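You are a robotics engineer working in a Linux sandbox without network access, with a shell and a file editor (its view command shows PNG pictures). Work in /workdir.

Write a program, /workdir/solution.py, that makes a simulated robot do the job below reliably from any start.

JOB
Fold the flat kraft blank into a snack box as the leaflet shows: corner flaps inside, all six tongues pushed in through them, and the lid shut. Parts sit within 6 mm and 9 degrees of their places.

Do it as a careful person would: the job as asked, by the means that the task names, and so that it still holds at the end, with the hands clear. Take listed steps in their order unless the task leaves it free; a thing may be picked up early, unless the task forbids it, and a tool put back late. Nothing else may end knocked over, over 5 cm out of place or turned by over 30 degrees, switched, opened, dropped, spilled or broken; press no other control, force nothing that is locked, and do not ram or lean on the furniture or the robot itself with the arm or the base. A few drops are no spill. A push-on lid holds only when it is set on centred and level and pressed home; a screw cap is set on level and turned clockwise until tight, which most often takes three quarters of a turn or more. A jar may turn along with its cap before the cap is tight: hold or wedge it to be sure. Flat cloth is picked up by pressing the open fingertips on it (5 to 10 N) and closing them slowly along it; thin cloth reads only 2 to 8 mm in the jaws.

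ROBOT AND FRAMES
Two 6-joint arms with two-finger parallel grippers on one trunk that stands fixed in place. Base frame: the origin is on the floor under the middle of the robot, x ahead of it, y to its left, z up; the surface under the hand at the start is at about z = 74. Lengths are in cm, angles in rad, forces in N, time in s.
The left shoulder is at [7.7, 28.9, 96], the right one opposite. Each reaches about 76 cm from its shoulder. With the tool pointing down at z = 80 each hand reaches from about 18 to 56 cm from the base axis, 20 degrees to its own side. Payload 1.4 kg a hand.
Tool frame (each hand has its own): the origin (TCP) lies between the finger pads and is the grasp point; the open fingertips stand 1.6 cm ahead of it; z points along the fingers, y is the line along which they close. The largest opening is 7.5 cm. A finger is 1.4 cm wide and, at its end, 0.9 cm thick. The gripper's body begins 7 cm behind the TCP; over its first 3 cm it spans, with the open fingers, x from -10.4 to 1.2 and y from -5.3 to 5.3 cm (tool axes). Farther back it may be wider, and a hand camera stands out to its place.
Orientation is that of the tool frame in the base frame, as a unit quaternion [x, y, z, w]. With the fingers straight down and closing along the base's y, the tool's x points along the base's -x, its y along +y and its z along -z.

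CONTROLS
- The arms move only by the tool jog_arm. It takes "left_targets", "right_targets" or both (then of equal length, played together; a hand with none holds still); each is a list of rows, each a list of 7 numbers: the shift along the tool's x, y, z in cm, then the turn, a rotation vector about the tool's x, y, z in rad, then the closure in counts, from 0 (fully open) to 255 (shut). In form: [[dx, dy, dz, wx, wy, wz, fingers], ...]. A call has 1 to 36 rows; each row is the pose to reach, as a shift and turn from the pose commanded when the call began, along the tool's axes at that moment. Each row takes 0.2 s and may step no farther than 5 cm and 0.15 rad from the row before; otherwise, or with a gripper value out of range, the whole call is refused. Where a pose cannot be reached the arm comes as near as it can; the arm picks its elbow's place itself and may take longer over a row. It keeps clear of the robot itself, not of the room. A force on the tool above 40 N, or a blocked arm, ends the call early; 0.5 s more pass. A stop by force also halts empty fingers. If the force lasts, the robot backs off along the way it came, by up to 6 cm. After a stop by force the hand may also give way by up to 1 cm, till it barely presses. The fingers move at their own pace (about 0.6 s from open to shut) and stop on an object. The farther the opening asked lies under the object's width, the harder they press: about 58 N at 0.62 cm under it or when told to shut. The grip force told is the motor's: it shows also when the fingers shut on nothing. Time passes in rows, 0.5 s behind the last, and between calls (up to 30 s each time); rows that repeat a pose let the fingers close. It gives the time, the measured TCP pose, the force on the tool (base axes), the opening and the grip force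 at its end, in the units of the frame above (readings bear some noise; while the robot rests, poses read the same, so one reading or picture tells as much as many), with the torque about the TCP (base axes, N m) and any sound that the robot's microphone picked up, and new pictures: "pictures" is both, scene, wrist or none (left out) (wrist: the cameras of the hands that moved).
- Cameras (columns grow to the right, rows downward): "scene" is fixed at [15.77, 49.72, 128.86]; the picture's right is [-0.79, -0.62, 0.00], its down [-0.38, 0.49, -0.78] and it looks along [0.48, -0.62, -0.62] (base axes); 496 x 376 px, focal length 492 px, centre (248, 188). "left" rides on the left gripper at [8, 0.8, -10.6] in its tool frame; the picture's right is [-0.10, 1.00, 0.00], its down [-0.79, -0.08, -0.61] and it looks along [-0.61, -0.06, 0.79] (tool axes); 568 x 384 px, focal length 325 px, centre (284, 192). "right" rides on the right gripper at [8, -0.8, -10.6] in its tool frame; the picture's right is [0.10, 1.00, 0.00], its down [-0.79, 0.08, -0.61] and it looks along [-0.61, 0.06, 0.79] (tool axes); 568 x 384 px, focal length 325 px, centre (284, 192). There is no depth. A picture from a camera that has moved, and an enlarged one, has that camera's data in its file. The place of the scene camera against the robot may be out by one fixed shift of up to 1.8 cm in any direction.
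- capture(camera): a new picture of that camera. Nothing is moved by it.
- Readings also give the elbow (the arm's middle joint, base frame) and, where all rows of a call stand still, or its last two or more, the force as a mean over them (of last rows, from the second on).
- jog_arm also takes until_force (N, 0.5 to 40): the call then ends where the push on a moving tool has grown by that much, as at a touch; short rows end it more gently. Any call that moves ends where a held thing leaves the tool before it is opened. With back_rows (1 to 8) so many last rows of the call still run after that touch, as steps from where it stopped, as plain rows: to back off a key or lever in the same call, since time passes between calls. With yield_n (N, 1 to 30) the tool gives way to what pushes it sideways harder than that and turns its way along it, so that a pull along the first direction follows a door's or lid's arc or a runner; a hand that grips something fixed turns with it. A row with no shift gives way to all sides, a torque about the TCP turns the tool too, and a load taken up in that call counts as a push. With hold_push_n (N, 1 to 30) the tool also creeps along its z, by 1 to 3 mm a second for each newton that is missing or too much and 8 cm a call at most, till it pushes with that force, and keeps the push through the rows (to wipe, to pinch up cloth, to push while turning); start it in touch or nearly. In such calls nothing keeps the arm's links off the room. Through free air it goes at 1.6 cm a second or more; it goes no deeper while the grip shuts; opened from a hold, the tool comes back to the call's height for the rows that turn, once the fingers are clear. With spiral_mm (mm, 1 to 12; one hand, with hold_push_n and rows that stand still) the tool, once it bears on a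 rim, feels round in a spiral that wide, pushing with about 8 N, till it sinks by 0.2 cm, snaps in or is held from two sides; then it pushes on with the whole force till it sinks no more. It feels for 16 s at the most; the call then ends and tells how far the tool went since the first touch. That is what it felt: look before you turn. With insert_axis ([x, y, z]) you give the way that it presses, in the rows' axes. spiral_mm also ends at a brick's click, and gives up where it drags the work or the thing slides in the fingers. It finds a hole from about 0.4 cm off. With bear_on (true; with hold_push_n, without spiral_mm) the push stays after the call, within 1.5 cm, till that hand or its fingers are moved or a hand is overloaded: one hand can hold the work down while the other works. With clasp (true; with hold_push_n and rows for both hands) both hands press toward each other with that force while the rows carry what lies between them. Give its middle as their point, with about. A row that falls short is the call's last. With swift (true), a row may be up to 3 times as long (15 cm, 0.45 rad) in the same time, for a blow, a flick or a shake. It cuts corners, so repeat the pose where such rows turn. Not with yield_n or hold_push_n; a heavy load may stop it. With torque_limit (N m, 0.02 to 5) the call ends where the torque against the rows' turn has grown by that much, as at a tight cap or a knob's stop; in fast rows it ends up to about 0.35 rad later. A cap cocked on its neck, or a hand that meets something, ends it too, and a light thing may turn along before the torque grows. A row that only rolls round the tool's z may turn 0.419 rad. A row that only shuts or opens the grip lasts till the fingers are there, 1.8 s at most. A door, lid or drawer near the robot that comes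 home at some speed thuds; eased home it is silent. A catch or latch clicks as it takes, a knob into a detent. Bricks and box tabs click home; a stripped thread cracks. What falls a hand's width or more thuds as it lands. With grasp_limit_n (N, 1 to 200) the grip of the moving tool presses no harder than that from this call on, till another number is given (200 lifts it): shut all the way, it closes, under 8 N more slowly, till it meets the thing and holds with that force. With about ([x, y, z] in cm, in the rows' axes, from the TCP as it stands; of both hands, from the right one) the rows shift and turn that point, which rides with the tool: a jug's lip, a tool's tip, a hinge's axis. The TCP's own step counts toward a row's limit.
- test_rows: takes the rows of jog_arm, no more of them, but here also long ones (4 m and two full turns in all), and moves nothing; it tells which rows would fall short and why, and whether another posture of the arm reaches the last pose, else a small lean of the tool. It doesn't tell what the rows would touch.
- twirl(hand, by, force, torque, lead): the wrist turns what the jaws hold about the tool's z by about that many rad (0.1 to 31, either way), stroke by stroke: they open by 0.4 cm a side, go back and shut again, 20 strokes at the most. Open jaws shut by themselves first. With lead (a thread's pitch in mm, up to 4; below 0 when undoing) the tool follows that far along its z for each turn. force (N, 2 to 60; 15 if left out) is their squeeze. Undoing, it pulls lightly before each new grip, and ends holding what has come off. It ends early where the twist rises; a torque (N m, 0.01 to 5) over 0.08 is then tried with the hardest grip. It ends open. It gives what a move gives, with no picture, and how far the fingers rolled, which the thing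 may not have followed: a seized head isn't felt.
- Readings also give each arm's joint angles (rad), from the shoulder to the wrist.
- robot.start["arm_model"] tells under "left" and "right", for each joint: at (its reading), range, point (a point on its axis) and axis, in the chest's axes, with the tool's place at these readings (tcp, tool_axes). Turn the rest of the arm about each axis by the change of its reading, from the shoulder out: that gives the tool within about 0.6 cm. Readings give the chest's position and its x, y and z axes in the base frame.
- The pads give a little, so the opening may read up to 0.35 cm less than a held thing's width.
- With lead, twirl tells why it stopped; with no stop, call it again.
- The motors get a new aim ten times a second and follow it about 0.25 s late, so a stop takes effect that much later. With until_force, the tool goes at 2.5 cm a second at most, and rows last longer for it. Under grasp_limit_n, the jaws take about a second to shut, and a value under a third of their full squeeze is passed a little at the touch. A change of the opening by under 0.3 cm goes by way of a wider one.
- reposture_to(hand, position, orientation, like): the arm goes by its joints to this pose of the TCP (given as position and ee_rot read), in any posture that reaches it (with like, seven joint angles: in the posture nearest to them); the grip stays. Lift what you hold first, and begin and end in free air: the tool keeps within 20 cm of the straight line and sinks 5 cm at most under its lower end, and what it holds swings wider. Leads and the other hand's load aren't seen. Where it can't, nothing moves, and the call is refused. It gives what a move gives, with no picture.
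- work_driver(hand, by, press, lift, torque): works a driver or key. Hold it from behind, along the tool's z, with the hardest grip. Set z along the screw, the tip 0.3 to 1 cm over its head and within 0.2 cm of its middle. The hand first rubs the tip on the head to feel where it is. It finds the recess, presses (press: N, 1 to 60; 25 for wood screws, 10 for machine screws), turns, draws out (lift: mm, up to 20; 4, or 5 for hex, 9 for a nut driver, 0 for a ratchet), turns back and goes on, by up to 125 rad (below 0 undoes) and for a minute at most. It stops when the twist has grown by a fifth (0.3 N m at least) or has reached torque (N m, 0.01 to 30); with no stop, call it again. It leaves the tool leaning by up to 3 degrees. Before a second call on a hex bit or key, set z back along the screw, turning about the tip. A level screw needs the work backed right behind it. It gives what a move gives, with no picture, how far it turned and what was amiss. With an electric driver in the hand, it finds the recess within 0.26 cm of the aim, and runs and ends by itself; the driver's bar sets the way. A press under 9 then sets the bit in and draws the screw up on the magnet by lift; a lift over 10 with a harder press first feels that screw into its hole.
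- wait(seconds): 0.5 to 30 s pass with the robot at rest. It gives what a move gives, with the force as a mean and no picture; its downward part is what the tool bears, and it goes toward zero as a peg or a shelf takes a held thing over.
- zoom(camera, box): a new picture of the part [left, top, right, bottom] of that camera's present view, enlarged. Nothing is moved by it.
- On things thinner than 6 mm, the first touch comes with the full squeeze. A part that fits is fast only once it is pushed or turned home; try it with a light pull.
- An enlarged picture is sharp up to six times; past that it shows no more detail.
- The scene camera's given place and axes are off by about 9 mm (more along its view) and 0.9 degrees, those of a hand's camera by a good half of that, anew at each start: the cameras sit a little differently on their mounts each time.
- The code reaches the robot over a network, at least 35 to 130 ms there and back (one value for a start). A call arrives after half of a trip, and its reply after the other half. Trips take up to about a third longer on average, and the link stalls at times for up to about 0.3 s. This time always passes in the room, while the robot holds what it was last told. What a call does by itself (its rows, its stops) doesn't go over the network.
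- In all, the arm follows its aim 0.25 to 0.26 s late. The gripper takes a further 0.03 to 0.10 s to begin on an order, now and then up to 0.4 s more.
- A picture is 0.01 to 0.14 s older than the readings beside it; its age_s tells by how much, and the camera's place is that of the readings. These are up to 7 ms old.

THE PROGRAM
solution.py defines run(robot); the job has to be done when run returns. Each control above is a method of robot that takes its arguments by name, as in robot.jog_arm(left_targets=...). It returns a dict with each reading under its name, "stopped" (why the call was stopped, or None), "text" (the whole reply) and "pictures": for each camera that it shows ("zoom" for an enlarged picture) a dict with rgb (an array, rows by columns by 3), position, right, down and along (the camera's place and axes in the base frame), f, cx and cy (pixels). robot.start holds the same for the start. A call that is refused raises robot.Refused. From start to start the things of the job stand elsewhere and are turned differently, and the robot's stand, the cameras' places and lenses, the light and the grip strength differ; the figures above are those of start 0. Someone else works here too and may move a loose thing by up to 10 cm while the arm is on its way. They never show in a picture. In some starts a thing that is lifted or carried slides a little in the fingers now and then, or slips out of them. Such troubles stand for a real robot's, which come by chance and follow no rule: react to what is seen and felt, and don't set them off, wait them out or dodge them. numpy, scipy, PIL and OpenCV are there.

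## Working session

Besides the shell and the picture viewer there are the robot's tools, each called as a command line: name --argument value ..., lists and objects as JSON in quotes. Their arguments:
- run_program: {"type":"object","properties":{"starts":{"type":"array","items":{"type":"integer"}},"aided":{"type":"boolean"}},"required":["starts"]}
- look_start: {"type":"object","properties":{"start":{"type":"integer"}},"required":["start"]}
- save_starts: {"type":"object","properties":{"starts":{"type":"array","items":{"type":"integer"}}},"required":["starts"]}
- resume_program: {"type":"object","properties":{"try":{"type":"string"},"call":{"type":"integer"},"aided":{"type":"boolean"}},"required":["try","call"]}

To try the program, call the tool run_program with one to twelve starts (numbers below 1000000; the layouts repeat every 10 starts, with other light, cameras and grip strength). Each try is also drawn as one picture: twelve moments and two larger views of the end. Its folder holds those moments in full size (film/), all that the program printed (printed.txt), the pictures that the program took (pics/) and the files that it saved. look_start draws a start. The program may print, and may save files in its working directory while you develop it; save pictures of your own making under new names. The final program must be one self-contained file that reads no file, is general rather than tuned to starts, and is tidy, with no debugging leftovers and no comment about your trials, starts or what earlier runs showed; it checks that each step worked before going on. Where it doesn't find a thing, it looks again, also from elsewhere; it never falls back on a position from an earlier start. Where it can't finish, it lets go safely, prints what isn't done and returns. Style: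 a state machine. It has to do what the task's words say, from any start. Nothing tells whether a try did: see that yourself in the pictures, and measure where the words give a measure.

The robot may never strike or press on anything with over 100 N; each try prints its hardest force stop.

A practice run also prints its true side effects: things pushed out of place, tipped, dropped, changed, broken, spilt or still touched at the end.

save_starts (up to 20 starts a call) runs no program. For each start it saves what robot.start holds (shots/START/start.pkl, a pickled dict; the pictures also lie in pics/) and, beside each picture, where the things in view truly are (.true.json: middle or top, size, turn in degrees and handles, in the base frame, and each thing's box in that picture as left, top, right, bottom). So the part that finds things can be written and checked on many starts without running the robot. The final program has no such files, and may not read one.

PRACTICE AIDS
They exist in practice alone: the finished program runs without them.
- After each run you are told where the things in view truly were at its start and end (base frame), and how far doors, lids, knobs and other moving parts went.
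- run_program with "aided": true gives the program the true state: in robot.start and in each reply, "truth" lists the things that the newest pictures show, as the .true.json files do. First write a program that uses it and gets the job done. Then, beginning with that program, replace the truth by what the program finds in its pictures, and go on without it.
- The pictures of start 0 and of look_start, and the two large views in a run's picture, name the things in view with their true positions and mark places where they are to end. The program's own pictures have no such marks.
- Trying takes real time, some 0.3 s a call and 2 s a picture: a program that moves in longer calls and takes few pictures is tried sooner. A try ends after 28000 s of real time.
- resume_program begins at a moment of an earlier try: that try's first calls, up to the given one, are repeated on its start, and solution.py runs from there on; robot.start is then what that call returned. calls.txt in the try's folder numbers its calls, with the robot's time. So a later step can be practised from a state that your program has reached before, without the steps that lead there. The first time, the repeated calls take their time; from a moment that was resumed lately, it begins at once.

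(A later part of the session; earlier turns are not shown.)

```bash
cd /workdir; cat src/i_job.py
```

```text
from h_work import *  # DEV

# ---------------------------------------------------------------- the job


CORNER_FLAPS = ("frontflapL", "frontflapR", "backflapL", "backflapR")
MOST_TRIES, MOST_TROUBLES = 9, 14


class Job(Work):
    """The state machine. Each state works at one part and ends with a look; the card as then seen tells the next."""

    def __init__(self, rig):
        super().__init__(rig, Card(Pose((50, -3, TABLE + 0.03)), AS_CUT), np.zeros((0, 3)))
        self.table, self.found, self.unsure = None, False, False
        self.tries, self.misses, self.troubles, self.aims = Counter(), Counter(), 0, {}

    def run(self):
        """Gives what is not done, or None."""
        while True:
            state, part = self.next_state()
            if state is None:
                return None
            step = " ".join(filter(None, (state.__name__.replace("_", " "), part)))
            if self.tried(state, part) >= MOST_TRIES or self.troubles >= MOST_TROUBLES:
                return step
            DEV.state(self, state, part)  # DEV
            self.tries[state.__name__, part] += 1
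            try:
                state(part)
                self.waver *= state == self.look_again
            except Trouble as trouble:
                DEV.trouble(self, trouble)  # DEV
                print(f"{step}: {trouble}")
                self.troubles, self.waver, self.unsure = self.troubles + 1, self.waver + 1, True
                self.worked.update({part} & set(PANELS))
                self.release()

    def tried(self, state, part=None):
        return self.tries[state.__name__, part]

    def release(self):
        """Stop pushing, let go, and draw both hands back from the card."""
        for hand in self.rig.hands:
            with suppress(Trouble):
                self.rig.press(hand, 0 * Z)
        for hand in self.rig.hands:
            if np.linalg.norm(card_skin(self.card, hand.pose.p) - hand.pose.p, axis=1).min() < 2.5:
                with suppress(Trouble):
                    self.rig.grip(hand, max(hand.gap, 1.5))
                    self.withdraw(hand)
            with suppress(Trouble):
                self.rig.move(hand, hand.target.shifted(2 * Z))

    def finish(self):
        for hand in self.rig.hands:
            with suppress(Trouble):
                self.park(hand)

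    # Which state comes next.

    def next_state(self):
        if self.table is None:
            return (self.calibrate if self.found else self.find), None
        if self.unsure:
            return self.look_again, None
        if self.card.upright():
            return self.next_while_upright()
        if min(self.card.angles["floor"], self.card.angles["front"]) < 75:
            return self.next_while_open()
        return self.next_while_on_back()

    def outside(self, state, part, low, high, angle=None):
        """Whether a part's angle calls for a state. The bounds widen a little with each further try."""
        slack = 0.5 * max(self.tried(state, part) - 1, 0)
        return not low - slack <= (self.card.angles[part] if angle is None else angle) <= high + slack

    def astray(self, goal, shift, degrees):
        apart, angle = self.card.pose.gap(goal)
        return apart > shift or angle > np.radians(degrees)

    def loose_tongues(self, side):
        return [name for name in ("fronttongue" + side, "backtongue" + side)
                if self.outside(self.bend_tongues, "wall" + side, 59, 71, self.card.angles[name])]

    def next_while_open(self):
        angles = self.card.angles
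        begun = any(angles[flap] > 30 for flap in CORNER_FLAPS)
        if angles["floor"] < 10 and self.astray(self.folding_place(), *((2.5, 9) if begun else (1.2, 4))):
            return self.place, None
        for flap in CORNER_FLAPS:
            if self.outside(self.set_corner_flap, flap, 77, 95):
                return self.set_corner_flap, flap
        for side in "RL":
            if self.loose_tongues(side):
                return self.bend_tongues, "wall" + side
            if self.outside(self.lean_wall, "wall" + side, 50, 67):
                return self.lean_wall, "wall" + side
        return self.roll_up, None

    def next_while_on_back(self):
        angles = self.card.angles
        for wall in ("wallL", "wallR"):
            if angles[wall] < (70 if self.tried(self.slide_out) else 79):
                return self.shut_wall, wall
        if angles["lidtongueL"] < 20 and angles["lidtongueR"] < 20:
            if not self.tried(self.slide_out) or self.astray(self.lid_place(), 2.5, 9):
                return self.slide_out, None
            for skirt in ("skirtR", "skirtL"):
                if self.outside(self.set_skirt, skirt, 85, 91.5):
                    return self.set_skirt, skirt
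            for side in "RL":
                if self.outside(self.set_lid_flap, "lidflap" + side, max(89, angles["skirt" + side] + 1), 96.5):
                    return self.set_lid_flap, "lidflap" + side
        for tongue in ("lidtongueR", "lidtongueL"):
            if self.outside(self.push_lid_tongue, tongue, 28, 75):
                return self.push_lid_tongue, tongue
        return self.stand_up, None

    def next_while_upright(self):
        if self.card.angles["lid"] < 25 and not self.tried(self.shut_lid):
            if self.astray(self.standing_place(), 2.5, 7):
                return self.tuck_flap, "frontflapR"
            for flap in ("frontflapR", "frontflapL"):
                if not self.tried(self.tuck_flap, flap) or self.outside(self.tuck_flap, flap, 0, 97):
                    return self.tuck_flap, flap
        if self.card.angles["lid"] < 84:
            return self.shut_lid, None
        if not self.tried(self.press_lip):
            return self.press_lip, None
        return None, None

    def folding_place(self):
        """Where the box is folded: lid toward the robot, back wall on the table, room on both sides."""
        x = max(self.table.edge + 11, np.clip(self.table.edge + 13.8, 48.5, 52))
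        return Pose((x, max(self.lid_place().p[1], np.interp(x, (49, 52.5), (-3, 7))), TABLE + 0.03), turn(Z, 90))

    def lid_place(self):
        """Where the lid is folded: all of it on the table."""
        y = np.clip(self.table.low[:, 1].max(initial=-99) + 22.3, -3, 9)
        return Pose((max(39, self.table.edge + 3.1) + PARTS["lip"][1][1], y, TABLE + 0.03), turn(Z, 90))

    def standing_place(self, heading=182):
        """Where the box is shut: on its floor, with its front toward the left hand."""
        floor = Pose((max(46, self.table.edge + 8), 9, TABLE + 0.03), turn(Z, heading))
        return floor @ self.card.frames["floor"].inv() @ self.card.pose

    # The states.

    def find(self, _):
        """Find the blank: with the fixed camera, then with the arms out of its way, then with each hand's."""
        rig, attempt = self.rig, (self.tried(self.find) - 1) % 4
        for hand in rig.hands if attempt else ():
            self.stand_aside(hand)
        if attempt > 1:
            self.go(rig.hands[attempt - 2], self.overlook(rig.hands[attempt - 2]))
        fit = find_card(self.card, rig.view(rig.hands[attempt - 2]) if attempt > 1 else rig.scene(), 180 if attempt else 60)
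        DEV.note("found", fit.support(), fit.card.pose.p)  # DEV
        if fit.share() > 0.72 and fit.support()[0] > 200:
            self.card, self.found = fit.card, True
            self.things = leaning_board(self.card.pose.p[0] + 13)

    def calibrate(self, _):
        """Look at the blank from many sides to learn where the hands truly are, and map the table."""
        rig, self.found = self.rig, False
        calibration = Calibration(rig.hands, self.card)
        for hand in rig.hands:
            self.stand_aside(hand)
        for hand in rig.hands:
            for pose in self.vantages(hand, 10):
                with suppress(Trouble):
                    self.go(hand, pose)
                    calibration.add_sight(hand, rig.view(hand))
            self.stand_aside(hand)
            if calibration.count(hand) < 8:
                raise Trouble(f"the {hand.name} camera does not see the blank stay in its place")
        self.card = self.seen = calibration.card
        self.go(rig.left, self.overlook(rig.left))
        self.sight(rig.left)
        self.table = Table(self.card, calibration.views())
        self.things, self.unsure = self.table.things, False

    def look_again(self, _):
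        """Find out how the card lies after a trouble. If the hands' cameras failed to, the fixed one looks first."""
        if self.tried(self.look_again) > 1:
            for hand in self.rig.hands:
                self.stand_aside(hand)
            scene = self.rig.scene()
            self.card = max((find_card(card, scene, 180) for card in (self.card, self.seen)), key=Fit.merit).card
        self.survey("back", [name for name in PANELS if self.card.angles[name] != self.seen.angles[name]])
        self.unsure, self.tries["look_again", None] = False, 0

    def place(self, _):
        self.survey("back", [self.drag(self.folding_place()), "lid"])

    def set_corner_flap(self, flap):
        _, point, way, _ = PARTS[flap]
        self.set_upright(flap, 86, (152, 81), PARTS[flap][0], (-2 * way[0], max(point[1], -7.6)), "floor")

    def bend_tongues(self, wall):
        """Raise a side wall and bend its tongues in."""
        side, hand = wall[-1], self.hand_at(wall)
        tongues, other, pin_at = self.loose_tongues(side), self.rig.other(hand), (-2.5 * SIDES[side], 0)
        clamps = [tongue_clamp(hand, self.card.folded(**{wall: angle}), end + side, bend)
                  for end in ("fronttongue", "backtongue") for angle, bend in ((93, 57), (80, 26))]
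        if self.card.angles[wall] < 69:
            self.fold(wall, 138, 77, "floor", pin_at, clamps)
        else:
            self.pin(other, [self.card], "floor", pin_at, [(touch.pose(), ONE_FINGER) for touch in clamps])
        for tongue in tongues:
            miss = np.clip(65 - self.card.angles[tongue], -6, 6) if self.card.angles[tongue] > 45 else 0
            self.aims[tongue] = np.clip(self.aims.get(tongue, 36) + 0.7 * miss, 28, 44)
            hold = HOLDS[self.misses[wall] % len(HOLDS)]
            hold = DEV.hold(tongue, hold, self.misses[wall])  # DEV
            self.crease(tongue, hold, self.aims[tongue])
        self.unpin(other)
        self.survey(wall, [wall])
        for tongue in tongues:
            self.gauge(tongue)
        self.misses[wall] += any(self.card.angles[tongue] < 55 for tongue in tongues)

    def lean_wall(self, wall):
        """Leave a side wall leaning outward, for the corner flaps to pass its tongues."""
        self.set_upright(wall, 60, (125, 47), "floor", (-2.5 * SIDES[wall[-1]], 0), wall)

    def roll_up(self, _):
        """Lift the front wall and roll it over, so that the floor rises too and the box lies on its back wall."""
        rig, card = self.rig, self.card
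        cards = ([card.folded(front=front) for front in np.linspace(card.angles["front"], 90, 8)]
                 + [card.folded(front=90, floor=floor) for floor in np.linspace(card.angles["floor"], 90, 7)[1:]])
        roller, side = (rig.left, "L") if card.pose.p[1] > -1 else (rig.right, "R")
        holder, sign = rig.other(roller), roller.model.side
        lifts = [(Lift(roller, cards, "front", along, dip, (-lean, -lean / 2, 0, 0), 88, 1.5), 0.05 * lean)
                 for along, dip, lean in product((0, 2 * sign), (60, 70), (12, 16, 20, 24))]
        lift = self.pick(roller, [(lift, lift.stations, cost) for lift, cost in lifts], self.alone(roller))
        point, back = (sign, np.clip(card.pose.p[0] - self.table.edge - 0.5, 9.5, 11.3)), card.pose.R[:, 1]
        leaving = [Touch(cards[-1], card.at("back", point) + share * (6 * back + 5 * Z), Z,
                         ride=turn(card.pose.R[:, 0], 22 * share)) for share in (0.3, 0.6, 1)]
        axes = self.pin(holder, [card, cards[-1]], "back", point, [(touch.pose(), SHUT) for touch in lift.stations],
                        choices=grid(holder, range(-50, 16, 10), (35, 40, 45, 50), range(60, 121, 10)), leaving=leaving)
        self.lift(roller, lift, 2)
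        for touch in lift.over:
            roller.push = -(2.5 + 3.5 * touch.normal[2] ** 2) * touch.normal
            self.follow(roller, [touch], step=0.7)
            DEV.note("roll", touch.card.angles["floor"], roller.pose.p - roller.target.p)  # DEV
        self.seat(roller)
        DEV.note("rolled", roller.pose.p - roller.target.p, holder.pose.p - holder.target.p)  # DEV
        DEV.truth("rolled", "floor", "front", "wallL", "wallR")  # DEV
        if roller.pose.p[2] > roller.target.p[2] + 0.6:
            roller.push = 0 * Z
            self.follow(roller, lift.over[::-1], step=0.7)
            self.worked.update(("floor", "front"))
            self.card = card.folded(floor=35, front=35)
            raise Trouble("the floor does not come upright")
        shift = self.shove(roller, holder)
        rig.press(holder, 0 * Z)
        rig.move(holder, *[touch.pose(axes).shifted(shift) for touch in leaving])
        self.park(holder)
        DEV.truth("unpinned", "floor", "front", "wallL", "wallR")  # DEV
        self.push_wall(side)

    def shove(self, roller, holder):
        """Slide the box in from the table's edge, over which its lid would tip it. Gives the shift."""
        rig, room, before = self.rig, self.card.pose.p[0] - self.table.edge, roller.pose.p
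        if room > 13.3:
            return np.zeros(3)
        roller.push, holder.push = -2.5 * Z, 2.5 * X - 6 * Z
        rig.play({hand: hand.line([hand.target.shifted((15 - room) * X)], 0.25) for hand in (roller, holder)}, 2)
        holder.push = -8 * Z
        rig.play({holder: [(holder.goal, SHUT)]}, 2)
        self.seat(roller)
        shift = (roller.pose.p - before)[0] * X
        self.card = self.card.moved(self.card.pose.shifted(shift))
        DEV.note("shoved", roller.pose.p - before, roller.pose.p - roller.target.p, holder.pose.p - holder.target.p)  # DEV
        DEV.truth("shoved", "floor", "front", "wallL", "wallR")  # DEV
        return shift

    def seat(self, roller):
        """Bear down on the rolled box until its floor and its front wall rest on the corner flaps."""
        self.rig.press(roller, 2 * self.card.pose.R[:, 1] - 6 * Z)
        self.rig.press(roller, -4 * Z)

    def wall_stroke(self, side, beside=None):
        wall, hand = "wall" + side, self.hand_at(side)
        stations = [bearing(self.card.folded(**{wall: angle}), wall, on_panel(wall, 0, 1.3))
                    for angle in np.linspace(self.card.angles[wall], 83, 3)]
        return stations, self.choose(hand, stations, *from_the_side(hand), beside)

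    def push_wall(self, side):
        """While the other hand bears on the front wall, shut a side wall so that its tongues enter the flaps."""
        rig, hand = self.rig, self.hand_at(side)
        stations, axes = self.wall_stroke(side)
        self.go(hand, stations[0].pose(axes).shifted(2 * stations[0].normal))
        self.follow(hand, stations, axes, 0.4, 1)
        rig.press(hand, -1.5 * stations[-1].normal)
        DEV.truth("door", "floor", "front", "wall" + side, "frontflap" + side, "backflap" + side)  # DEV
        rig.press(hand, 0 * Z)
        self.withdraw(hand)
        self.unpin(rig.other(hand))
        self.survey("front", ["floor", "front", "wall" + side])

    def shut_wall(self, wall):
        side, hand = wall[-1], self.hand_at(wall)
        stations, axes = self.wall_stroke(side, self.alone(hand))
        self.pin(self.rig.other(hand), [self.card], "front", on_panel("front", 0, 3.5),
                 [(touch.pose(axes), SHUT) for touch in stations], 5)
        self.push_wall(side)

    def slide_out(self, _):
        """Squeeze both side walls home, and slide the box away until the whole lid lies on the table."""
        self.clasp(glide(self.card.pose, self.lid_place(), 17, 1))
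        self.survey("lid", ["wallL", "wallR"])

    def set_skirt(self, skirt):
        """Once the lip's flap stands beside the skirt, the lip is pinned flat to keep that flap out of the way."""
        base, y = ("lip", 25.3) if self.card.angles["lidflap" + skirt[-1]] > 45 else ("lid", 19)
        self.set_upright(skirt, 88, (149.5, 85), base, (-2.5 * SIDES[skirt[-1]], y), "lid")

    def set_lid_flap(self, flap):
        self.set_upright(flap, 93, (163.5, 90), "lip", (-2 * SIDES[flap[-1]], 25.3), "lid")

    def set_upright(self, name, rest, first_aims, base, pin_at, focus):
        """Lay a panel over, or bend it back, so that it stays at the rest angle.

        The first aims tell how far to go in each case. Each miss corrects the aim for the next try."""
        back = bool(self.card.angles[name] > rest)
        aim = self.aims.get((name, back), first_aims[back])
        (self.lean_out if back else self.fold)(name, aim, rest, base, pin_at)
        self.unpin(self.rig.other(self.hand_at(name)))
        self.survey(focus, [name, "lip" if focus == "lid" else "front"])
        if self.card.angles[name] > 40:
            self.aims[name, back] = min(aim + np.clip(rest - self.card.angles[name], -10, 10) / (1 if back else 0.8), 174)

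    def hold_lip(self, side):
        """Take the lip with the hand of the other side and hold it upright, its flaps inside the skirts.

        A lip that lies on the table is first brought within reach by tipping the box at a skirt."""
        rig, card, hand, skirt = self.rig, self.card, self.hand_at(side), "skirt" + side
        holder, tilt = rig.other(hand), 12 * (card.angles["lip"] < 30)
        tipped = [card.moved(hinge(card.creases["floor"][0], card.pose.R[:, 0], angle) @ card.pose)
                  for angle in np.linspace(tilt, 0, 6)]
        cards = [state.folded(lip=angle)
                 for state, angle in zip(tipped, np.linspace(min(card.angles["lip"] + 32, 90.5), 90.5, 6))]
        beside = [(tongue_poke(hand, cards[-1], "lidtongue" + side, POKE).pose(), OPEN)]
        self.park(holder)
        if tilt:
            self.pinch(hand, *self.pinch_stroke(hand, tipped[::-1], skirt, -2, 1.2, 2, slants=(-45, 45)), 15)
            beside.append((hand.target, 2))
        else:
            self.park(hand)
        stations, axes = self.pinch_stroke(holder, cards, "lip", -3 * SIDES[side], 1.3, 5.5 if tilt else 3.5, beside,
                                           range(-45, 46, 5))
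        self.pinch(holder, stations[:1], axes, 25)
        DEV.truth("taken", "lip", "lidflapL", "lidflapR", "skirtL", "skirtR"); DEV.shot(self)  # DEV
        if tilt:
            self.let_go(hand)
        self.follow(holder, stations[1:], axes, 0.5, 1)
        rig.press(holder, -2 * Z)

    def push_lid_tongue(self, tongue):
        holder = self.rig.other(self.hand_at(tongue))
        self.hold_lip(tongue[-1])
        self.poke(tongue)
        self.rig.press(holder, 0 * Z)
        self.let_go(holder)
        self.survey("lid", ["lip"])
        if self.card.angles["lip"] < 75:
            self.card = self.seen = self.card.folded(lidtongueL=0, lidtongueR=0)
        else:
            self.gauge(tongue)

    def stand_up(self, _):
        """Take a skirt and tip the box on its lower edge from its back onto its floor, swinging it to suit the wrist."""
        card, hand, swing = self.card.folded(skirtR=90.5), self.rig.left, 70
        edge, end = card.creases["floor"][0], card.moved(self.standing_place(90 + swing)).creases["floor"][0]
        cards = [card.moved(hinge(edge, Z, swing * t).shifted(t * (end - edge))
                            @ hinge(edge, card.pose.R[:, 0], card.angles["floor"] * t) @ card.pose)
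                 for t in np.linspace(0, 1, 13)]
        cards.append(cards[-1].moved(cards[-1].pose.shifted(cards[-1].pose.R[:, 2])))
        self.park(self.rig.right)
        self.pinch(hand, *self.pinch_stroke(hand, cards, "skirtR", -1, 1.4, 2, slants=range(30, 56, 5)), 20)
        DEV.truth("stood", "lid", "lip", "skirtL", "skirtR"); DEV.shot(self, (-20, -50, 15))  # DEV
        self.rig.grip(hand, 2)
        self.rig.move(hand, hand.target.shifted(5 * self.card.pose.R[:, 2] + 1.5 * Z), step=0.7)
        self.survey("floor", ["lid"])

    def tuck_flap(self, flap):
        """Pinch a front flap against its side wall, for the tongue drags it inward on its way through.

        The fingers' wide side is kept raised, clear of the tongue. They also bring the box to its place."""
        hand, wall, card = self.rig.left, "wall" + flap[-1], self.card.folded(**{flap: 90})
        stations = [carry(card.moved(pose), wall, on_panel(wall, -0.5, 1), gap=4.5)
                    for pose in glide(card.pose, self.standing_place(), 4, 1)]
        choices = pinch_axes(wall, range(-50, 51, 5))
        self.park(self.rig.right)
        self.pinch(hand, stations, self.choose(hand, stations, choices[choices[:, :2, 0] @ PARTS[wall][2] < 0]), 12)
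        DEV.truth("tucked", wall, flap, "fronttongue" + flap[-1], hand=hand); DEV.shot(self)  # DEV
        self.let_go(hand)
        self.survey("floor", [flap])

    def shut_lid(self, _):
        """Straddle the ridge between lid and lip, and bear it down along its arc, which also holds the box in place."""
        rig, card = self.rig, self.card
        hand, across = rig.left, card.pose.R[:, 0]
        cards = [card.folded(lid=angle) for angle in np.linspace(card.angles["lid"], 90, 10)]
        stations = [Touch(state, state.creases["lip"][0], gap=2, lead=(0, 0, -0.9), without=("lid", "lip"),
                          ride=turn(across, np.interp(state.angles["lid"], (0, 90), (-25, 10)))) for state in cards]
        self.stand_aside(rig.right)
        axes = self.choose(hand, stations, np.array([turn(card.pose.R[:, 2], lean) @ aim(-Z, x=way * across)
                                                     for lean in range(-40, 41, 5) for way in (1, -1)]))
        self.go(hand, stations[0].pose(axes).backed(3), 2)
        self.follow(hand, stations[:1], axes, 0.5)
        DEV.truth("on", "lid", "lip"); DEV.shot(self, (-20, -50, 15))  # DEV
        self.follow(hand, stations[1:], axes, 0.6)
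        rig.press(hand, -7 * Z)
        DEV.truth("pressed", "lid", "lip", "skirtL", "skirtR", "lidtongueL", "lidtongueR")  # DEV
        rig.press(hand, 0 * Z)
        self.withdraw(hand)
        self.survey("lid", ["lid"])

    def press_lip(self, _):
        """Press the lip against the front wall, so that the lid's tongues come free of the side walls."""
        rig, card, hand = self.rig, self.card, self.rig.left
        stations = [bearing(card.folded(lip=angle), "lip", on_panel("lip", -2, 0.7)) for angle in (84, 90)]
        normal = stations[0].normal
        axes = self.choose(hand, stations, grid(hand, range(-135, -44, 15), range(15, 61, 10), range(-120, 121, 30)),
                           lambda R: R[:, :, 2] @ normal, self.alone(hand))
        self.pin(rig.right, [card], "lid", (-2, 18), [(touch.pose(axes), SHUT) for touch in stations])
        self.go(hand, stations[0].pose(axes).shifted(2 * normal))
        self.follow(hand, stations[:1], axes, 0.4, 1)
        for force in (2, 4.5, 1, 4.5, 0):
            rig.press(hand, -force * normal)
            rig.call("wait", seconds=1)
        self.withdraw(hand)
        self.unpin(rig.right)
        self.survey("lid", ["lid"])


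def run(robot):
    job = DEV.begin(robot) if DEV.resume else None  # DEV
    job = job or DEV.begin(robot, Job(Rig(robot)))  # DEV
    if not job:  # DEV
        job = Job(Rig(robot))  # DEDENT
    undone = job.run()
    job.finish()
    print(f"Not done: {undone}, and the steps after it." if undone else "The box is folded and shut.")
    DEV.end(job)  # DEV
```

```bash
cd /workdir; sed -n 275,304p src/h_work.py; cat src/c_card.py | sed -n 1,110p
```

```text
        known, chosen = np.eye(len(CAL_MEAN)), []
        while found and len(chosen) < count:
            gains = [np.linalg.slogdet(known + slopes.T @ slopes)[1] for _, _, slopes in found]
            chosen.append(found.pop(np.argmax(gains)))
            known += chosen[-1][2].T @ chosen[-1][2]
        poses, q = [self.overlook(hand)], hand.goal
        while chosen:
            pose, q, _ = chosen.pop(np.argmin([np.abs(item[1] - q) @ LEVERS for item in chosen]))
            poses.append(pose)
        return poses

    def survey(self, focus, doubtful=()):
        """Look at the card with both hands, about a panel's middle, and fit its state."""
        views = []
        for hand in self.rig.hands:
            self.park(hand)
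        for hand in self.rig.hands:
            self.look_at(hand, self.card.corners(focus).mean(0) + 2 * hand.model.side * Y)
            views.append(self.rig.view(hand))
        if DEV.fake: return DEV.pretend(self)  # DEV
        self.worked.update(doubtful)
        fit = recognise(self.card, views, doubtful, self.worked)
        if fit.share() < 0.85:
            fit = max(fit, recognise(self.seen, views, doubtful, self.worked), key=Fit.merit)
        DEV.fitted(self, fit)  # DEV
        if fit.share() < 0.75:
            raise Trouble("the card is not to be seen")
        self.card = self.seen = fit.card

    def sight(self, hand, free=()):
from b_arm import *  # DEV

# ---------------------------------------------------------------- the card

# The blank's plan, in cm: the origin is the middle of the floor, x runs to the right wall, y to the lid.
# Each part has its parent, a point of its crease, the way it lies from there and its rectangle.
PARTS = {
    "back": (None, (0, 0), (0, 0), (-6.77, 6.77, 5.7, 12.1)),
    "floor": ("back", (0, 5.7), (0, -1), (-6.9, 6.9, -5.7, 5.7)),
    "front": ("floor", (0, -5.7), (0, -1), (-6.77, 6.77, -12.0, -5.7)),
    "lid": ("back", (0, 12.1), (0, 1), (-7.53, 7.53, 12.1, 23.9)),
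    "lip": ("lid", (0, 23.9), (0, 1), (-7.38, 7.38, 23.9, 26.8)),
}
SIDES = {"L": -1, "R": 1}
HOLES, TONGUES = {}, {}


def d_shape(middle, way, width, length):
    """The outline of a hole or tongue, from the middle of its straight side."""
    middle, way, radius = vec(*middle), vec(*way), width / 2
    across = vec(way[1], -way[0]) * radius
    arc = [middle + way * (length - radius + radius * np.sin(a)) + across * np.cos(a)
           for a in np.linspace(0, np.pi, 9)]
    return np.array([middle + across] + arc + [middle - across])


def add_side(n, s):
    for name, parent, near, far, low, high in (
            ("wall", "floor", 6.9, 13.2, -5.7, 5.7), ("frontflap", "front", 6.77, 12.27, -11.9, -5.85),
            ("backflap", "back", 6.77, 10.17, 5.85, 11.9), ("skirt", "lid", 7.53, 10.43, 12.4, 23.88),
            ("lidflap", "lip", 7.38, 11.0, 24.02, 26.77)):
        PARTS[name + n] = (parent, (s * near, (low + high) / 2), (s, 0), (*sorted((s * near, s * far)), low, high))
    for name, parent, x, y, width, length in (
            ("fronttongue", "wall", 12.37, -3.9, 1.84, 1.71), ("backtongue", "wall", 12.37, 3.9, 1.84, 1.71),
            ("lidtongue", "skirt", 9.86, 21.72, 1.46, 1.35)):
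        PARTS[name + n] = (parent + n, (s * x, y), (-s, 0), None)
        TONGUES[name + n] = d_shape((s * x, y), (-s, 0), width, length)
    HOLES["frontflap" + n] = d_shape((s * 8.57, -11.39), (0, 1), 2.1, 2.04)
    HOLES["backflap" + n] = d_shape((s * 8.57, 11.39), (0, -1), 2.1, 2.04)
    HOLES["lidflap" + n] = d_shape((s * 9.54, 26.37), (0, -1), 1.7, 1.65)


for side_name, side_sign in SIDES.items():
    add_side(side_name, side_sign)
NAMES = list(PARTS)
PANELS = [name for name in NAMES if PARTS[name][3]]
AS_CUT = dict.fromkeys(NAMES, 0.0) | dict.fromkeys(("front", "wallL", "wallR", "skirtL", "skirtR", "lip"), 12.0)


def creases_to(name):
    return [name] + creases_to(PARTS[name][0]) if PARTS[name][0] else []


MOVED_BY = np.array([[crease in creases_to(name) for crease in NAMES] for name in NAMES], float)


class Card:
    """The card's state: the pose of its back wall's plane and the angle of every crease, in degrees."""

    def __init__(self, pose, angles):
        self.pose, self.angles = pose, dict(angles)
        self.frames, self.creases = {"back": pose}, {"back": (pose.p, np.zeros(3))}
        for name in NAMES[1:]:
            parent, point, way, _ = PARTS[name]
            point, axis, frame = vec(*point, 0), vec(way[1], -way[0], 0), self.frames[parent]
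            self.frames[name] = frame @ hinge(point, axis, angles[name])
            self.creases[name] = (frame @ point, frame.R @ axis)

    def folded(self, **angles):
        return Card(self.pose, self.angles | angles)

    def moved(self, pose):
        return Card(pose, self.angles)

    def nested(self):
        """The card with each flap kept inside the side wall or the skirt that stands over it."""
        angles = dict(self.angles)
        for side, (flap, cover, *others) in product(SIDES, (("frontflap", "wall", "floor", "front"),
                                                            ("backflap", "wall", "floor"), ("lidflap", "skirt", "lip"))):
            if min(angles[name] for name in (flap + side, cover + side, *others)) > 75:
                angles[flap + side], angles[cover + side] = max(angles[flap + side], 90), min(angles[cover + side], 90.5)
        return self if angles == self.angles else Card(self.pose, angles)

    def upright(self):
        """Whether the box stands on its floor, rather than lying on its back wall."""
        return self.pose.R[2, 1] > 0.7

    def at(self, name, point, off=0.0):
        """Where a point of a part is, or a point so far off its inner face."""
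        return self.frames[name] @ (*point, off)

    def corners(self, name):
        x0, x1, y0, y1 = PARTS[name][3]
        return self.frames[name] @ [(x0, y0, 0), (x1, y0, 0), (x1, y1, 0), (x0, y1, 0)]

    def hides(self, eye, points, margin=0.12):
        """Which points lie behind a panel, seen from the eye."""
        hidden = np.zeros(len(points), bool)
        for name in PANELS:
            x0, x1, y0, y1 = PARTS[name][3]
            back = self.frames[name].inv()
            start, ends = back @ eye, back @ points
            crossing = (start[2] * ends[:, 2] < 0) & (np.abs(ends[:, 2]) > 0.06)
            share = start[2] / np.where(crossing, start[2] - ends[:, 2], 1)
            x, y = (start[:2] + (ends[:, :2] - start[:2]) * share[:, None]).T
            hidden |= crossing & (x > x0 - margin) & (x < x1 + margin) & (y > y0 - margin) & (y < y1 + margin)
        return hidden

    def edge_points(self):
        """Points along all edges and creases, and the direction of the line at each."""
```

```bash
cd /workdir; for s in 40 41 42 43 44 45 46 47 48 49; do echo "== $s"; grep -A0 "poked\|taken\|stood\|pressed\|FINAL" runs/077_start$s/log.txt | cut -c1-260; done
```

```text
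== 40
   taken lip=36.8 lidflapL=94.6 lidflapR=93.2 skirtL=89.8 skirtR=86.9 box=[58.9, -0.9] 90 t77 
--
   poked lip=91.7 skirtR=90.9 lidtongueR=74.3 lidflapR=94.2  gap=7.49 off=[-0.13 -0.17  0.19]
--
   taken lip=89.9 lidflapL=94.6 lidflapR=93.0 skirtL=89.8 skirtR=90.1 box=[57.9, -0.8] 90 t88 
--
   poked lip=90.2 skirtL=91.0 lidtongueL=75.6 lidflapL=98.9  gap=7.52 off=[-0.1   0.18  0.02]
--
   stood lid=5.9 lip=83.2 skirtL=87.5 skirtR=90.0 box=[46.3, 1.8] 156 t5 
--
   pressed lid=91.3 lip=83.6 skirtL=86.0 skirtR=90.0 lidtongueL=33.4 lidtongueR=27.5 box=[47.1, 0.9] 177 t0 
--
FINAL OK floor=89 front=89 lid=91 lip=83 wallL=90 frontflapL=90? backflapL=90 skirtL=86 lidflapL=91 fronttongueL=70? backtongueL=67? lidtongueL=34 wallR=90 frontflapR=90 backflapR=90 skirtR=90 lidflapR=92 fronttongueR=67? backtongueR=64? lidtongueR=33 ([46.8, 
== 41
   taken lip=36.4 lidflapL=90.4 lidflapR=93.1 skirtL=89.3 skirtR=90.9 box=[63.7, 3.4] 88 t77 
--
   poked lip=91.6 skirtR=90.9 lidtongueR=76.1 lidflapR=94.0  gap=7.49 off=[-0.19 -0.23  0.09]
--
   taken lip=89.3 lidflapL=90.4 lidflapR=93.1 skirtL=89.2 skirtR=90.4 box=[63.1, 3.3] 88 t88 
--
   poked lip=89.8 skirtL=90.9 lidtongueL=72.8 lidflapL=94.1  gap=7.5 off=[-0.04  0.02  0.08]
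--
   stood lid=-0.6 lip=83.2 skirtL=88.8 skirtR=90.1 box=[51.6, 5.2] 155 t1 
--
   pressed lid=91.3 lip=83.6 skirtL=88.8 skirtR=90.1 lidtongueL=27.8 lidtongueR=27.3 box=[52.1, 4.7] 178 t0 
--
FINAL BAD fronttongueL floor=89 front=89 lid=91 lip=83 wallL=90 frontflapL=90? backflapL=90 skirtL=89 lidflapL=91 fronttongueL=24? backtongueL=66? lidtongueL=32 wallR=90 frontflapR=90 backflapR=90 skirtR=90 lidflapR=92 fronttongueR=66? backtongueR=65? lidtongu
== 42
   taken lip=36.9 lidflapL=89.9 lidflapR=92.5 skirtL=87.8 skirtR=90.2 box=[63.7, 4.1] 88 t77 
--
   poked lip=91.6 skirtR=90.9 lidtongueR=77.8 lidflapR=93.4  gap=7.5 off=[-0.14 -0.15  0.08]
--
   taken lip=90.7 lidflapL=89.9 lidflapR=92.4 skirtL=87.7 skirtR=90.2 box=[62.8, 4.2] 89 t88 
--
   poked lip=91.2 skirtL=90.8 lidtongueL=73.3 lidflapL=92.1  gap=7.48 off=[ 0.02 -0.01  0.18]
--
   stood lid=0.4 lip=83.1 skirtL=89.1 skirtR=90.1 box=[51.4, 6.2] 155 t0 
--
   pressed lid=91.3 lip=84.3 skirtL=89.1 skirtR=88.2 lidtongueL=15.3 lidtongueR=34.0 box=[51.8, 6.3] 177 t0 
--
FINAL OK floor=89 front=89 lid=91 lip=84 wallL=88 frontflapL=90? backflapL=89 skirtL=89 lidflapL=91 fronttongueL=65? backtongueL=66? lidtongueL=28 wallR=90 frontflapR=90 backflapR=90 skirtR=88 lidflapR=92 fronttongueR=68? backtongueR=69? lidtongueR=34 ([51.4, 
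== 43
   taken lip=36.3 lidflapL=93.6 lidflapR=94.3 skirtL=88.0 skirtR=89.2 box=[58.3, 8.2] 90 t76 
--
   poked lip=91.7 skirtR=90.9 lidtongueR=80.6 lidflapR=97.4  gap=7.49 off=[-0.22 -0.17  0.1 ]
--
   taken lip=90.6 lidflapL=93.6 lidflapR=94.0 skirtL=87.9 skirtR=89.4 box=[57.1, 8.3] 90 t88 
--
   poked lip=91.1 skirtL=90.9 lidtongueL=73.1 lidflapL=97.1  gap=7.5 off=[-0.11  0.17  0.09]
--
   stood lid=0.3 lip=83.1 skirtL=85.2 skirtR=89.7 box=[45.6, 10.2] 155 t0 
--
   pressed lid=91.3 lip=83.6 skirtL=85.0 skirtR=89.7 lidtongueL=32.3 lidtongueR=27.1 box=[45.9, 8.6] 178 t0 
--
FINAL OK floor=89 front=89 lid=91 lip=83 wallL=90 frontflapL=90? backflapL=90 skirtL=85 lidflapL=91 fronttongueL=66? backtongueL=67? lidtongueL=34 wallR=90 frontflapR=90 backflapR=90 skirtR=90 lidflapR=92 fronttongueR=69? backtongueR=70? lidtongueR=36 ([45.9, 
== 44
   taken lip=36.5 lidflapL=95.9 lidflapR=93.4 skirtL=88.9 skirtR=87.3 box=[64.2, -1.1] 90 t77 
--
   poked lip=91.6 skirtR=90.8 lidtongueR=75.1 lidflapR=93.5  gap=7.5 off=[-0.19 -0.18  0.04]
--
   taken lip=90.3 lidflapL=95.9 lidflapR=93.1 skirtL=88.9 skirtR=89.8 box=[63.2, -1.0] 91 t88 
--
   poked lip=91.3 skirtL=91.0 lidtongueL=75.9 lidflapL=99.5  gap=7.49 off=[-0.17  0.17  0.12]
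--
   stood lid=8.5 lip=84.2 skirtL=85.5 skirtR=90.8 box=[51.4, 1.9] 160 t8 
--
FINAL BAD lid,lidtongueR floor=88 front=88 lid=3 lip=84 wallL=87? frontflapL=89 backflapL=89 skirtL=86 lidflapL=93 fronttongueL=69 backtongueL=66 lidtongueL=40 wallR=90 frontflapR=90 backflapR=90 skirtR=91 lidflapR=91 fronttongueR=66 backtongueR=67 lidtongueR=
== 45
   taken lip=36.4 lidflapL=93.6 lidflapR=93.0 skirtL=85.8 skirtR=91.9 box=[58.5, -3.3] 89 t78 
--
   poked lip=91.6 skirtR=90.9 lidtongueR=86.8 lidflapR=93.2  gap=7.48 off=[-0.1  -0.22  0.09]
--
   taken lip=90.2 lidflapL=93.5 lidflapR=92.9 skirtL=85.7 skirtR=90.2 box=[57.8, -3.0] 90 t88 
--
   poked lip=91.7 skirtL=90.6 lidtongueL=74.0 lidflapL=96.3  gap=7.47 off=[-0.23  0.23  0.09]
--
   stood lid=0.4 lip=83.1 skirtL=89.1 skirtR=90.0 box=[46.1, -1.3] 156 t0 
--
FINAL BAD lid,lidtongueR floor=88 front=88 lid=2 lip=83 wallL=90 frontflapL=90 backflapL=90 skirtL=89 lidflapL=92 fronttongueL=67 backtongueL=66 lidtongueL=42 wallR=90 frontflapR=90 backflapR=90 skirtR=90 lidflapR=93 fronttongueR=70 backtongueR=69 lidtongueR=4
== 46
   taken lip=36.5 lidflapL=96.1 lidflapR=95.0 skirtL=87.6 skirtR=89.5 box=[59.1, -3.8] 89 t79 
--
   poked lip=91.7 skirtR=90.9 lidtongueR=72.6 lidflapR=95.8  gap=7.51 off=[-0.1  -0.3   0.19]
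--
   taken lip=90.4 lidflapL=95.9 lidflapR=95.0 skirtL=87.5 skirtR=90.8 box=[58.0, -3.8] 89 t88 
--
   poked lip=91.7 skirtL=90.9 lidtongueL=77.3 lidflapL=97.0  gap=7.5 off=[-0.22  0.11  0.08]
--
   stood lid=0.5 lip=84.1 skirtL=87.7 skirtR=90.7 box=[46.4, -1.9] 156 t0 
--
FINAL BAD lid floor=88 front=88 lid=2 lip=84 wallL=90 frontflapL=90 backflapL=90 skirtL=88 lidflapL=96 fronttongueL=67 backtongueL=68 lidtongueL=44 wallR=90 frontflapR=90 backflapR=90 skirtR=91 lidflapR=94 fronttongueR=67 backtongueR=65 lidtongueR=40 ([46.4, -
== 47
   taken lip=36.7 lidflapL=93.4 lidflapR=94.1 skirtL=84.8 skirtR=86.5 box=[59.2, -0.6] 90 t76 
--
   poked lip=91.6 skirtR=90.9 lidtongueR=74.3 lidflapR=97.2  gap=7.49 off=[-0.17 -0.22  0.12]
--
   taken lip=90.2 lidflapL=93.4 lidflapR=92.0 skirtL=84.7 skirtR=82.4 box=[58.3, -0.5] 90 t88 
--
   poked lip=91.2 skirtL=90.9 lidtongueL=89.4 lidflapL=94.2  gap=7.47 off=[-0.11  0.08  0.1 ]
--
   stood lid=0.1 lip=82.9 skirtL=88.6 skirtR=77.9 box=[46.7, 0.7] 151 t0 
--
   pressed lid=91.3 lip=83.5 skirtL=88.5 skirtR=77.9 lidtongueL=28.5 lidtongueR=41.2 box=[47.3, 0.1] 178 t0 
--
FINAL BAD skirtR floor=89 front=89 lid=91 lip=83 wallL=90 frontflapL=90? backflapL=90 skirtL=88 lidflapL=92 fronttongueL=66? backtongueL=67? lidtongueL=39 wallR=90 frontflapR=90 backflapR=90 skirtR=78 lidflapR=89 fronttongueR=70? backtongueR=68? lidtongueR=41 
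== 48
   taken lip=35.9 lidflapL=95.7 lidflapR=95.2 skirtL=88.1 skirtR=89.9 box=[59.3, 4.6] 89 t76 
--
   poked lip=91.6 skirtR=90.9 lidtongueR=74.4 lidflapR=97.1  gap=7.47 off=[-0.23 -0.15  0.12]
--
   taken lip=90.3 lidflapL=95.6 lidflapR=92.9 skirtL=88.1 skirtR=82.8 box=[58.4, 4.8] 90 t88 
--
   poked lip=90.5 skirtL=90.9 lidtongueL=72.5 lidflapL=97.8  gap=7.51 off=[-0.13  0.2   0.12]
--
   stood lid=0.1 lip=83.0 skirtL=83.7 skirtR=82.4 box=[46.6, 6.3] 154 t0 
--
   pressed lid=91.3 lip=83.2 skirtL=82.4 skirtR=82.4 lidtongueL=35.8 lidtongueR=36.7 box=[47.1, 4.9] 177 t0 
--
FINAL OK floor=89 front=89 lid=91 lip=83 wallL=90 frontflapL=90? backflapL=90 skirtL=82 lidflapL=91 fronttongueL=66? backtongueL=68? lidtongueL=37 wallR=90 frontflapR=90 backflapR=90 skirtR=82 lidflapR=92 fronttongueR=64? backtongueR=69? lidtongueR=38 ([47.2, 
== 49
   taken lip=36.7 lidflapL=95.8 lidflapR=92.2 skirtL=87.7 skirtR=89.3 box=[58.7, 5.0] 91 t76 
--
   poked lip=91.2 skirtR=90.8 lidtongueR=75.7 lidflapR=92.8  gap=7.47 off=[-0.23 -0.16  0.06]
--
   taken lip=89.9 lidflapL=95.7 lidflapR=92.2 skirtL=87.7 skirtR=90.1 box=[57.9, 5.0] 91 t88 
--
   poked lip=91.0 skirtL=91.1 lidtongueL=78.2 lidflapL=103.3  gap=7.49 off=[-0.02  0.04  0.14]
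--
   stood lid=0.5 lip=83.1 skirtL=86.3 skirtR=90.0 box=[46.1, 6.6] 157 t0 
--
   pressed lid=91.3 lip=83.6 skirtL=84.6 skirtR=89.9 lidtongueL=36.0 lidtongueR=27.5 box=[46.7, 6.2] 179 t0 
--
FINAL OK floor=89 front=89 lid=91 lip=83 wallL=90 frontflapL=90? backflapL=90 skirtL=85 lidflapL=92 fronttongueL=64? backtongueL=68? lidtongueL=36 wallR=90 frontflapR=90 backflapR=90 skirtR=90 lidflapR=92 fronttongueR=65? backtongueR=66? lidtongueR=34 ([46.7, 
```

```bash
cd /workdir; cat src/devhook.py; cat dev/go.py; cat dev/tl.py
```

```text
"""Development-only printing and checking against the truth."""
import numpy as np, time, pickle
class D:
    aided=True; fake=False; rig=None; shots=[]; verbose=True; looks=True; off=None; t0=time.time()
    def say(s,tag,hand,R,cost,worst):
        if s.verbose or worst>0.3:
            import xp; print(f'   {tag} {hand.name[0].upper()} {xp.aer(hand.model.side,R)} {cost:.1f}/{worst:.1f}')
    def note(s,tag,*v): print('  ',tag,*[np.round(x,2) if not isinstance(x,str) else x for x in v])
    def true(s,n=None):
        r=s.rig.robot; t=r.fresh(r.n if n is None else n)
        if 'back' in t: t['floor']=t.pop('back')
        return t
    def truth(s,tag,*names,hand=None):
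        if not s.looks or s.fake or not s.aided or (s.looks is not True and tag not in s.looks): return
        r=s.rig.robot; n=r.n+1; b=r.box
        for cam in ([hand.name,s.rig.other(hand).name,'scene'] if hand else ['scene','left','right']):
            s.rig.picture(cam); t=s.true(n); b=r.box
            if all(k in t for k in names): break
        print('  ',tag,*[f'{k}={t.get(k,"?")}' for k in names],f"box={b[0]['centre'][:2]} {b[0]['yaw']:.0f} t{b[0]['tilt']}" if b and b[1]>=n and not hand else '',f'gap={hand.opening} off={np.round(hand.pose.p-hand.target.p,2)}' if hand else '')
    def shot(s,w,eye=(-45,-10,30)):
        if s.fake:
            import viz; s.shots.append(viz.render(w.card,[(h.pose,h.gap) for h in w.rig.hands],eye,at=w.card.corners('back').mean(0)+[3,0,5]))
    def fitted(s,w,fit):
        import devkit; from a_geom import rotvec
        r=w.rig.robot; t=s.true(r.n-4); c=fit.card; F=c.frames['floor']
        show=[f"{n}={a:.0f}"+(f"({t[n]:.0f})" if n in t and abs(t[n]-a)>1.5 else '' if n in t else '?') for n,a in c.angles.items() if abs(a-w.card.angles[n])>2 or abs(t.get(n,a)-a)>2.5]
        print(f'  SEEN {r.n} t={time.time()-s.t0:.0f}',fit.support(),np.round(c.pose.p[:2],1),'%.1f'%np.degrees(np.arctan2(F.R[1,0],F.R[0,0])),*show)
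        devkit.save(f'seen_{r.n}.png',np.hstack([devkit.draw(v,c,1.2) for v in fit.views]))
        for v in fit.views: v.fields={}
        pickle.dump((w.card,[(v.rgb,v.f,v.centre,v.prior) for v in fit.views],t),open(f'seen_{r.n}.pkl','wb'))
    def sighted(s,w,hand,fit,error,free):
        import devkit
        print('   sight',fit.support(),np.round(error@hand.pose.p-hand.pose.p,2),*[round(fit.card.angles[n],1) for n in free])
        devkit.save(f'sight_{w.rig.robot.n}.png',devkit.draw(fit.views[0],fit.card,1.5))
    def table(s,t,wood,deep,pale,slope):
        import cv2
        im=np.zeros(wood.shape+(3,),'u1'); im[wood]=(150,110,60); im[deep]=(255,220,0); im[pale]=(200,200,255)
        im=cv2.resize(im[::-1,::-1],None,fx=2.4,fy=2.4,interpolation=0); uv=lambda x,y:(int((43.75-y)*4.8),int((81.75-x)*4.8))
        cv2.line(im,uv(t.edge,44),uv(t.edge,-44),(255,0,0)); cv2.line(im,uv(20,t.end),uv(90,t.end),(255,0,0)); cv2.line(im,uv(t.foot+44*slope,44),uv(t.foot-44*slope,-44),(255,0,0))
        for p in t.low: cv2.circle(im,uv(*p[:2]),1,(0,120,0),-1)
        s.map=im; cv2.imwrite('map.png',im[...,::-1])
        print(f'  TABLE edge {t.edge} end {t.end} foot {t.foot:.1f} slope {slope:.2f} low {len(t.low)} ymax {t.low[:,1].max(initial=-99)}')
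    resume=None; stop=None; patch=None; cpu0=0
    def begin(s,robot,job=None):
        import devkit,sys,os
        sys.stdout=open('log.txt','w',buffering=1); s.t0=time.time()
        if s.resume:
            job=pickle.load(open('/workdir/runs/%s/snap_%d.pkl'%s.resume,'rb')); job.__dict__.setdefault('worked',set()); job.__dict__.setdefault('waver',0); job.rig.robot=devkit.Proxy(robot,s.resume[1])
            if s.patch: s.patch(job)
        else: job.rig.robot=devkit.Proxy(robot)
        s.rig=job.rig; s.aided='truth' in robot.start
        return job
    def state(s,w,state,part):
        n=getattr(w.rig.robot,'n',0)
        if not s.fake: pickle.dump(w,open(f'snap_{n}.pkl','wb'))
        print(f'STATE {n} {state.__name__} {part or ""} t={time.time()-s.t0:.0f} cpu={time.process_time():.0f}')
        if s.stop and s.stop(w,state.__name__,part): raise StopIteration
    def trouble(s,w,e):
        import traceback
        print('TROUBLE',getattr(w.rig.robot,'n',0),str(e)[:200].replace('\n',' '),'<',' '.join(f.name for f in traceback.extract_tb(e.__traceback__)[1:]))
        if s.fake: raise StopIteration
    holds=None
    def hold(s,tongue,hold,k):
        if s.holds and k==0: hold=s.holds[np.random.default_rng().integers(len(s.holds))]
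        print('   HOLD',tongue,hold,k); return hold
    def pretend(s,w):
        a=w.card.angles
        w.card=w.card.folded(**{k:v for k,v in dict(skirtL=87,skirtR=87,lidflapL=94,lidflapR=94,frontflapL=86,frontflapR=86,backflapL=86,backflapR=86).items() if a[k]>60})
        w.seen=w.card
    def gauged(s,w,tongue):
        print('   GAUGE',tongue,w.card.angles[tongue],s.true(w.rig.robot.n-12).get(tongue,'?'))
    def end(s,w):
        if s.fake: return
        r=w.rig.robot; pickle.dump(w,open(f'snap_{r.n}.pkl','wb')); n=r.n
        print(f'END {n} t={time.time()-s.t0:.0f} cpu={time.process_time():.0f}')
        if not s.aided: return
        import i_job as J
        w.rig.picture('scene')
        if w.card.upright():
            for h in w.rig.hands:
                for hd,dip,roll in ((-90,55,0),(-20,55,0),(-60,78,0)):
                    if all(k in s.true(n) for k in J.NAMES[1:]): break
                    try:
                        w.go(h,J.Touch(w.card,w.card.corners('lid').mean(0)-3*J.Z,lead=h.model.camera_in_hand()@(0,-6,28)).pose(J.held(h,hd,dip,roll))); w.rig.picture(h.name)
                    except J.Trouble: pass
                w.park(h)
        t=s.true(n); old=s.true(0); want=lambda k:36 if 'lidtongue' in k else 65 if 'tongue' in k else 90
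        bad=[k for k in J.NAMES[1:] if abs(old.get(k,0)-want(k))>9]
        print('FINAL','OK' if not bad else 'BAD '+','.join(bad),*[f"{k}={old.get(k,0):.0f}{'' if k in t else '?'}" for k in J.NAMES[1:]],r.box and (r.box[0]['centre'],r.box[0]['yaw'],r.box[0]['tilt']))
    def store(s,w,view,tag):
        if s.fake: return
        r=w.rig.robot
        pickle.dump((w.card,[(view.rgb,view.f,view.centre,view.prior)],s.true(r.n-8)),open(f'{tag}_{r.n}.pkl','wb'))
DEV=D()
"""Freeze src and write a dev solution.py.  usage: go.py [python statements run before the job]"""
import sys,shutil,os,time
d='/workdir/frozen/%d'%time.time(); shutil.copytree('/workdir/src',d,ignore=shutil.ignore_patterns('__pycache__'))
open('/workdir/solution.py','w').write(f'''import sys,traceback
sys.path.insert(0,{d!r}); import i_job
sys.path.insert(0,'/workdir/dev')
from xp import *
DEV.verbose=False; DEV.looks=False
{chr(10).join(sys.argv[1:])}
def run(robot):
    out=sys.stdout
    try: i_job.run(robot)
    except StopIteration: print('STOPPED',DEV.rig.robot.n)
    except Exception: traceback.print_exc(file=sys.stdout)
    sys.stdout=out
''')
"""timeline of true angles: tl.py RUN name [name..]"""
import sys,glob,pickle,re; sys.path.insert(0,'/workdir/dev'); from xp import *
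run=sys.argv[1]; names=sys.argv[2:]
st={int(l.split()[1]):' '.join(l.split()[2:4]).split(' t=')[0] for l in open(f'/workdir/runs/{run}/log.txt') if l.startswith('STATE')}
last=None
for f in sorted(glob.glob(f'/workdir/runs/{run}/seen_*.pkl')+glob.glob(f'/workdir/runs/{run}/zoom_*.pkl'),key=lambda f:int(re.findall(r'(\d+)\.pkl',f)[0])):
    n=int(re.findall(r'(\d+)\.pkl',f)[0]); t=pickle.load(open(f,'rb'))[2]
    v=[t.get(k) for k in names]
    if any(x is not None for x in v) and v!=last: print(n,st[max(k for k in st if k<n)],*['-' if x is None else '%.0f'%x for x in v],end=' | ')
    last=v
print()
```

```bash
cd /workdir; for s in 40 41 42 43 44 45 46 47 48 49; do echo "== $s"; awk '/^STATE/{st=$3" "$4} /SEEN/{ if (st ~ /set_skirt|set_lid_flap|push_lid|stand_up/) {printf "%s:", st; for(i=1;i<=NF;i++) if ($i ~ /^(skirt|lidflap|lip)/) printf " %s",$i; printf " | "}} /GAUGE lid/{printf "G %s %.0f(%s) | ",$2,$3,$4}' runs/077_start$s/log.txt | sed 's/set_lid_flap lidflap/F/g; s/set_skirt skirt/S/g; s/push_lid_tongue lidtongue/T/g; s/lidflap/f/g; s/skirt/s/g; s/lidtongue//g'; echo; done
```

```text
== 40
SR: sR=92 | SR: | SL: sL=91 | FR: lip=5 fL=1 fR=4 | FR: | FL: fL=95 | TR: lip=83 sR=90 | G R 38(41.9) | TL: lip=83 | G L 36(43.0) | stand_up t=1268: lip=81(83) fR=90(93) | 
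== 41
SR: sR=85 | SR: sR=91 | SL: | FR: fR=2 | FR: lip=5 | FL: fL=95 | SL: sL=90 | TR: lip=83 fL=91 fR=91(93) | G R 36(44.9) | TL: lip=84 | G L 34(39.8) | stand_up t=1163: lip=81(83) fR=90(93) | 
== 42
SR: sR=85(84) | SL: | FR: lip=5 fL=2 sR=75 | SR: sR=90 | FL: | TR: lip=82 | G R 36(43.3) | TL: lip=83 fL=92 | G L 36(40.5) | stand_up t=1087: lip=80(83) | 
== 43
SR: | SL: | FR: lip=5 fL=2 fR=95 | FL: | TR: lip=83 | G R 40(47.3) | TL: lip=83 sL=86 | G L 34(40.4) | stand_up t=1114: | 
== 44
SR: sR=84 | SR: | SL: | FR: lip=6 fR=4 | FR: | FL: fL=96 | TR: lip=83 fR=92 | G R 38(44.0) | TL: lip=84 sL=86 fL=96(93) fR=90(93) | G L 36(40.1) | stand_up t=1103: lip=81(84) fL=96(93) | 
== 45
SR: sL=4(12) sR=91 | SL: | FR: lip=5 | FL: | TR: lip=83 | G R 40(48.3) | TL: lip=85(83) sL=90 fL=97(93) fR=90(93) | G L 42(41.5) | stand_up t=1091: fL=97(93) fR=90(93) | 
== 46
SR: sR=92 | SR: | SL: | FR: lip=6 fL=2 fR=5 | FR: sR=90 fR=95 | FL: fL=96 | TR: lip=83 | G R 36(40.0) | TL: lip=84 | G L 36(43.8) | stand_up t=1064: lip=81(84) fR=91(95) | 
== 47
SR: | SL: sL=86 | FR: lip=5 fL=2 | FL: fL=6 | FL: | TR: lip=82 sR=83 fR=92 | G R 36(40.5) | TL: lip=83 sL=89 | G L 42(50.0) | stand_up t=1131: lip=74(83) sR=78 fR=86(89) | 
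== 48
SR: | SL: | FR: lip=5 fR=96 | FL: fL=95 | TR: lip=83 sR=85(84) fR=94 | G R 38(41.5) | TL: lip=84 sL=85 | G L 36(38.8) | stand_up t=1029: lip=80(83) | 
== 49
SR: sR=85 | SL: | FR: lip=7 fR=1 | SR: | FR: fR=1 | FR: | FL: fL=96 | TR: lip=84 | G R 36(43.0) | TL: lip=84 | G L 42(46.0) | stand_up t=1343: lip=81(83) | 
```

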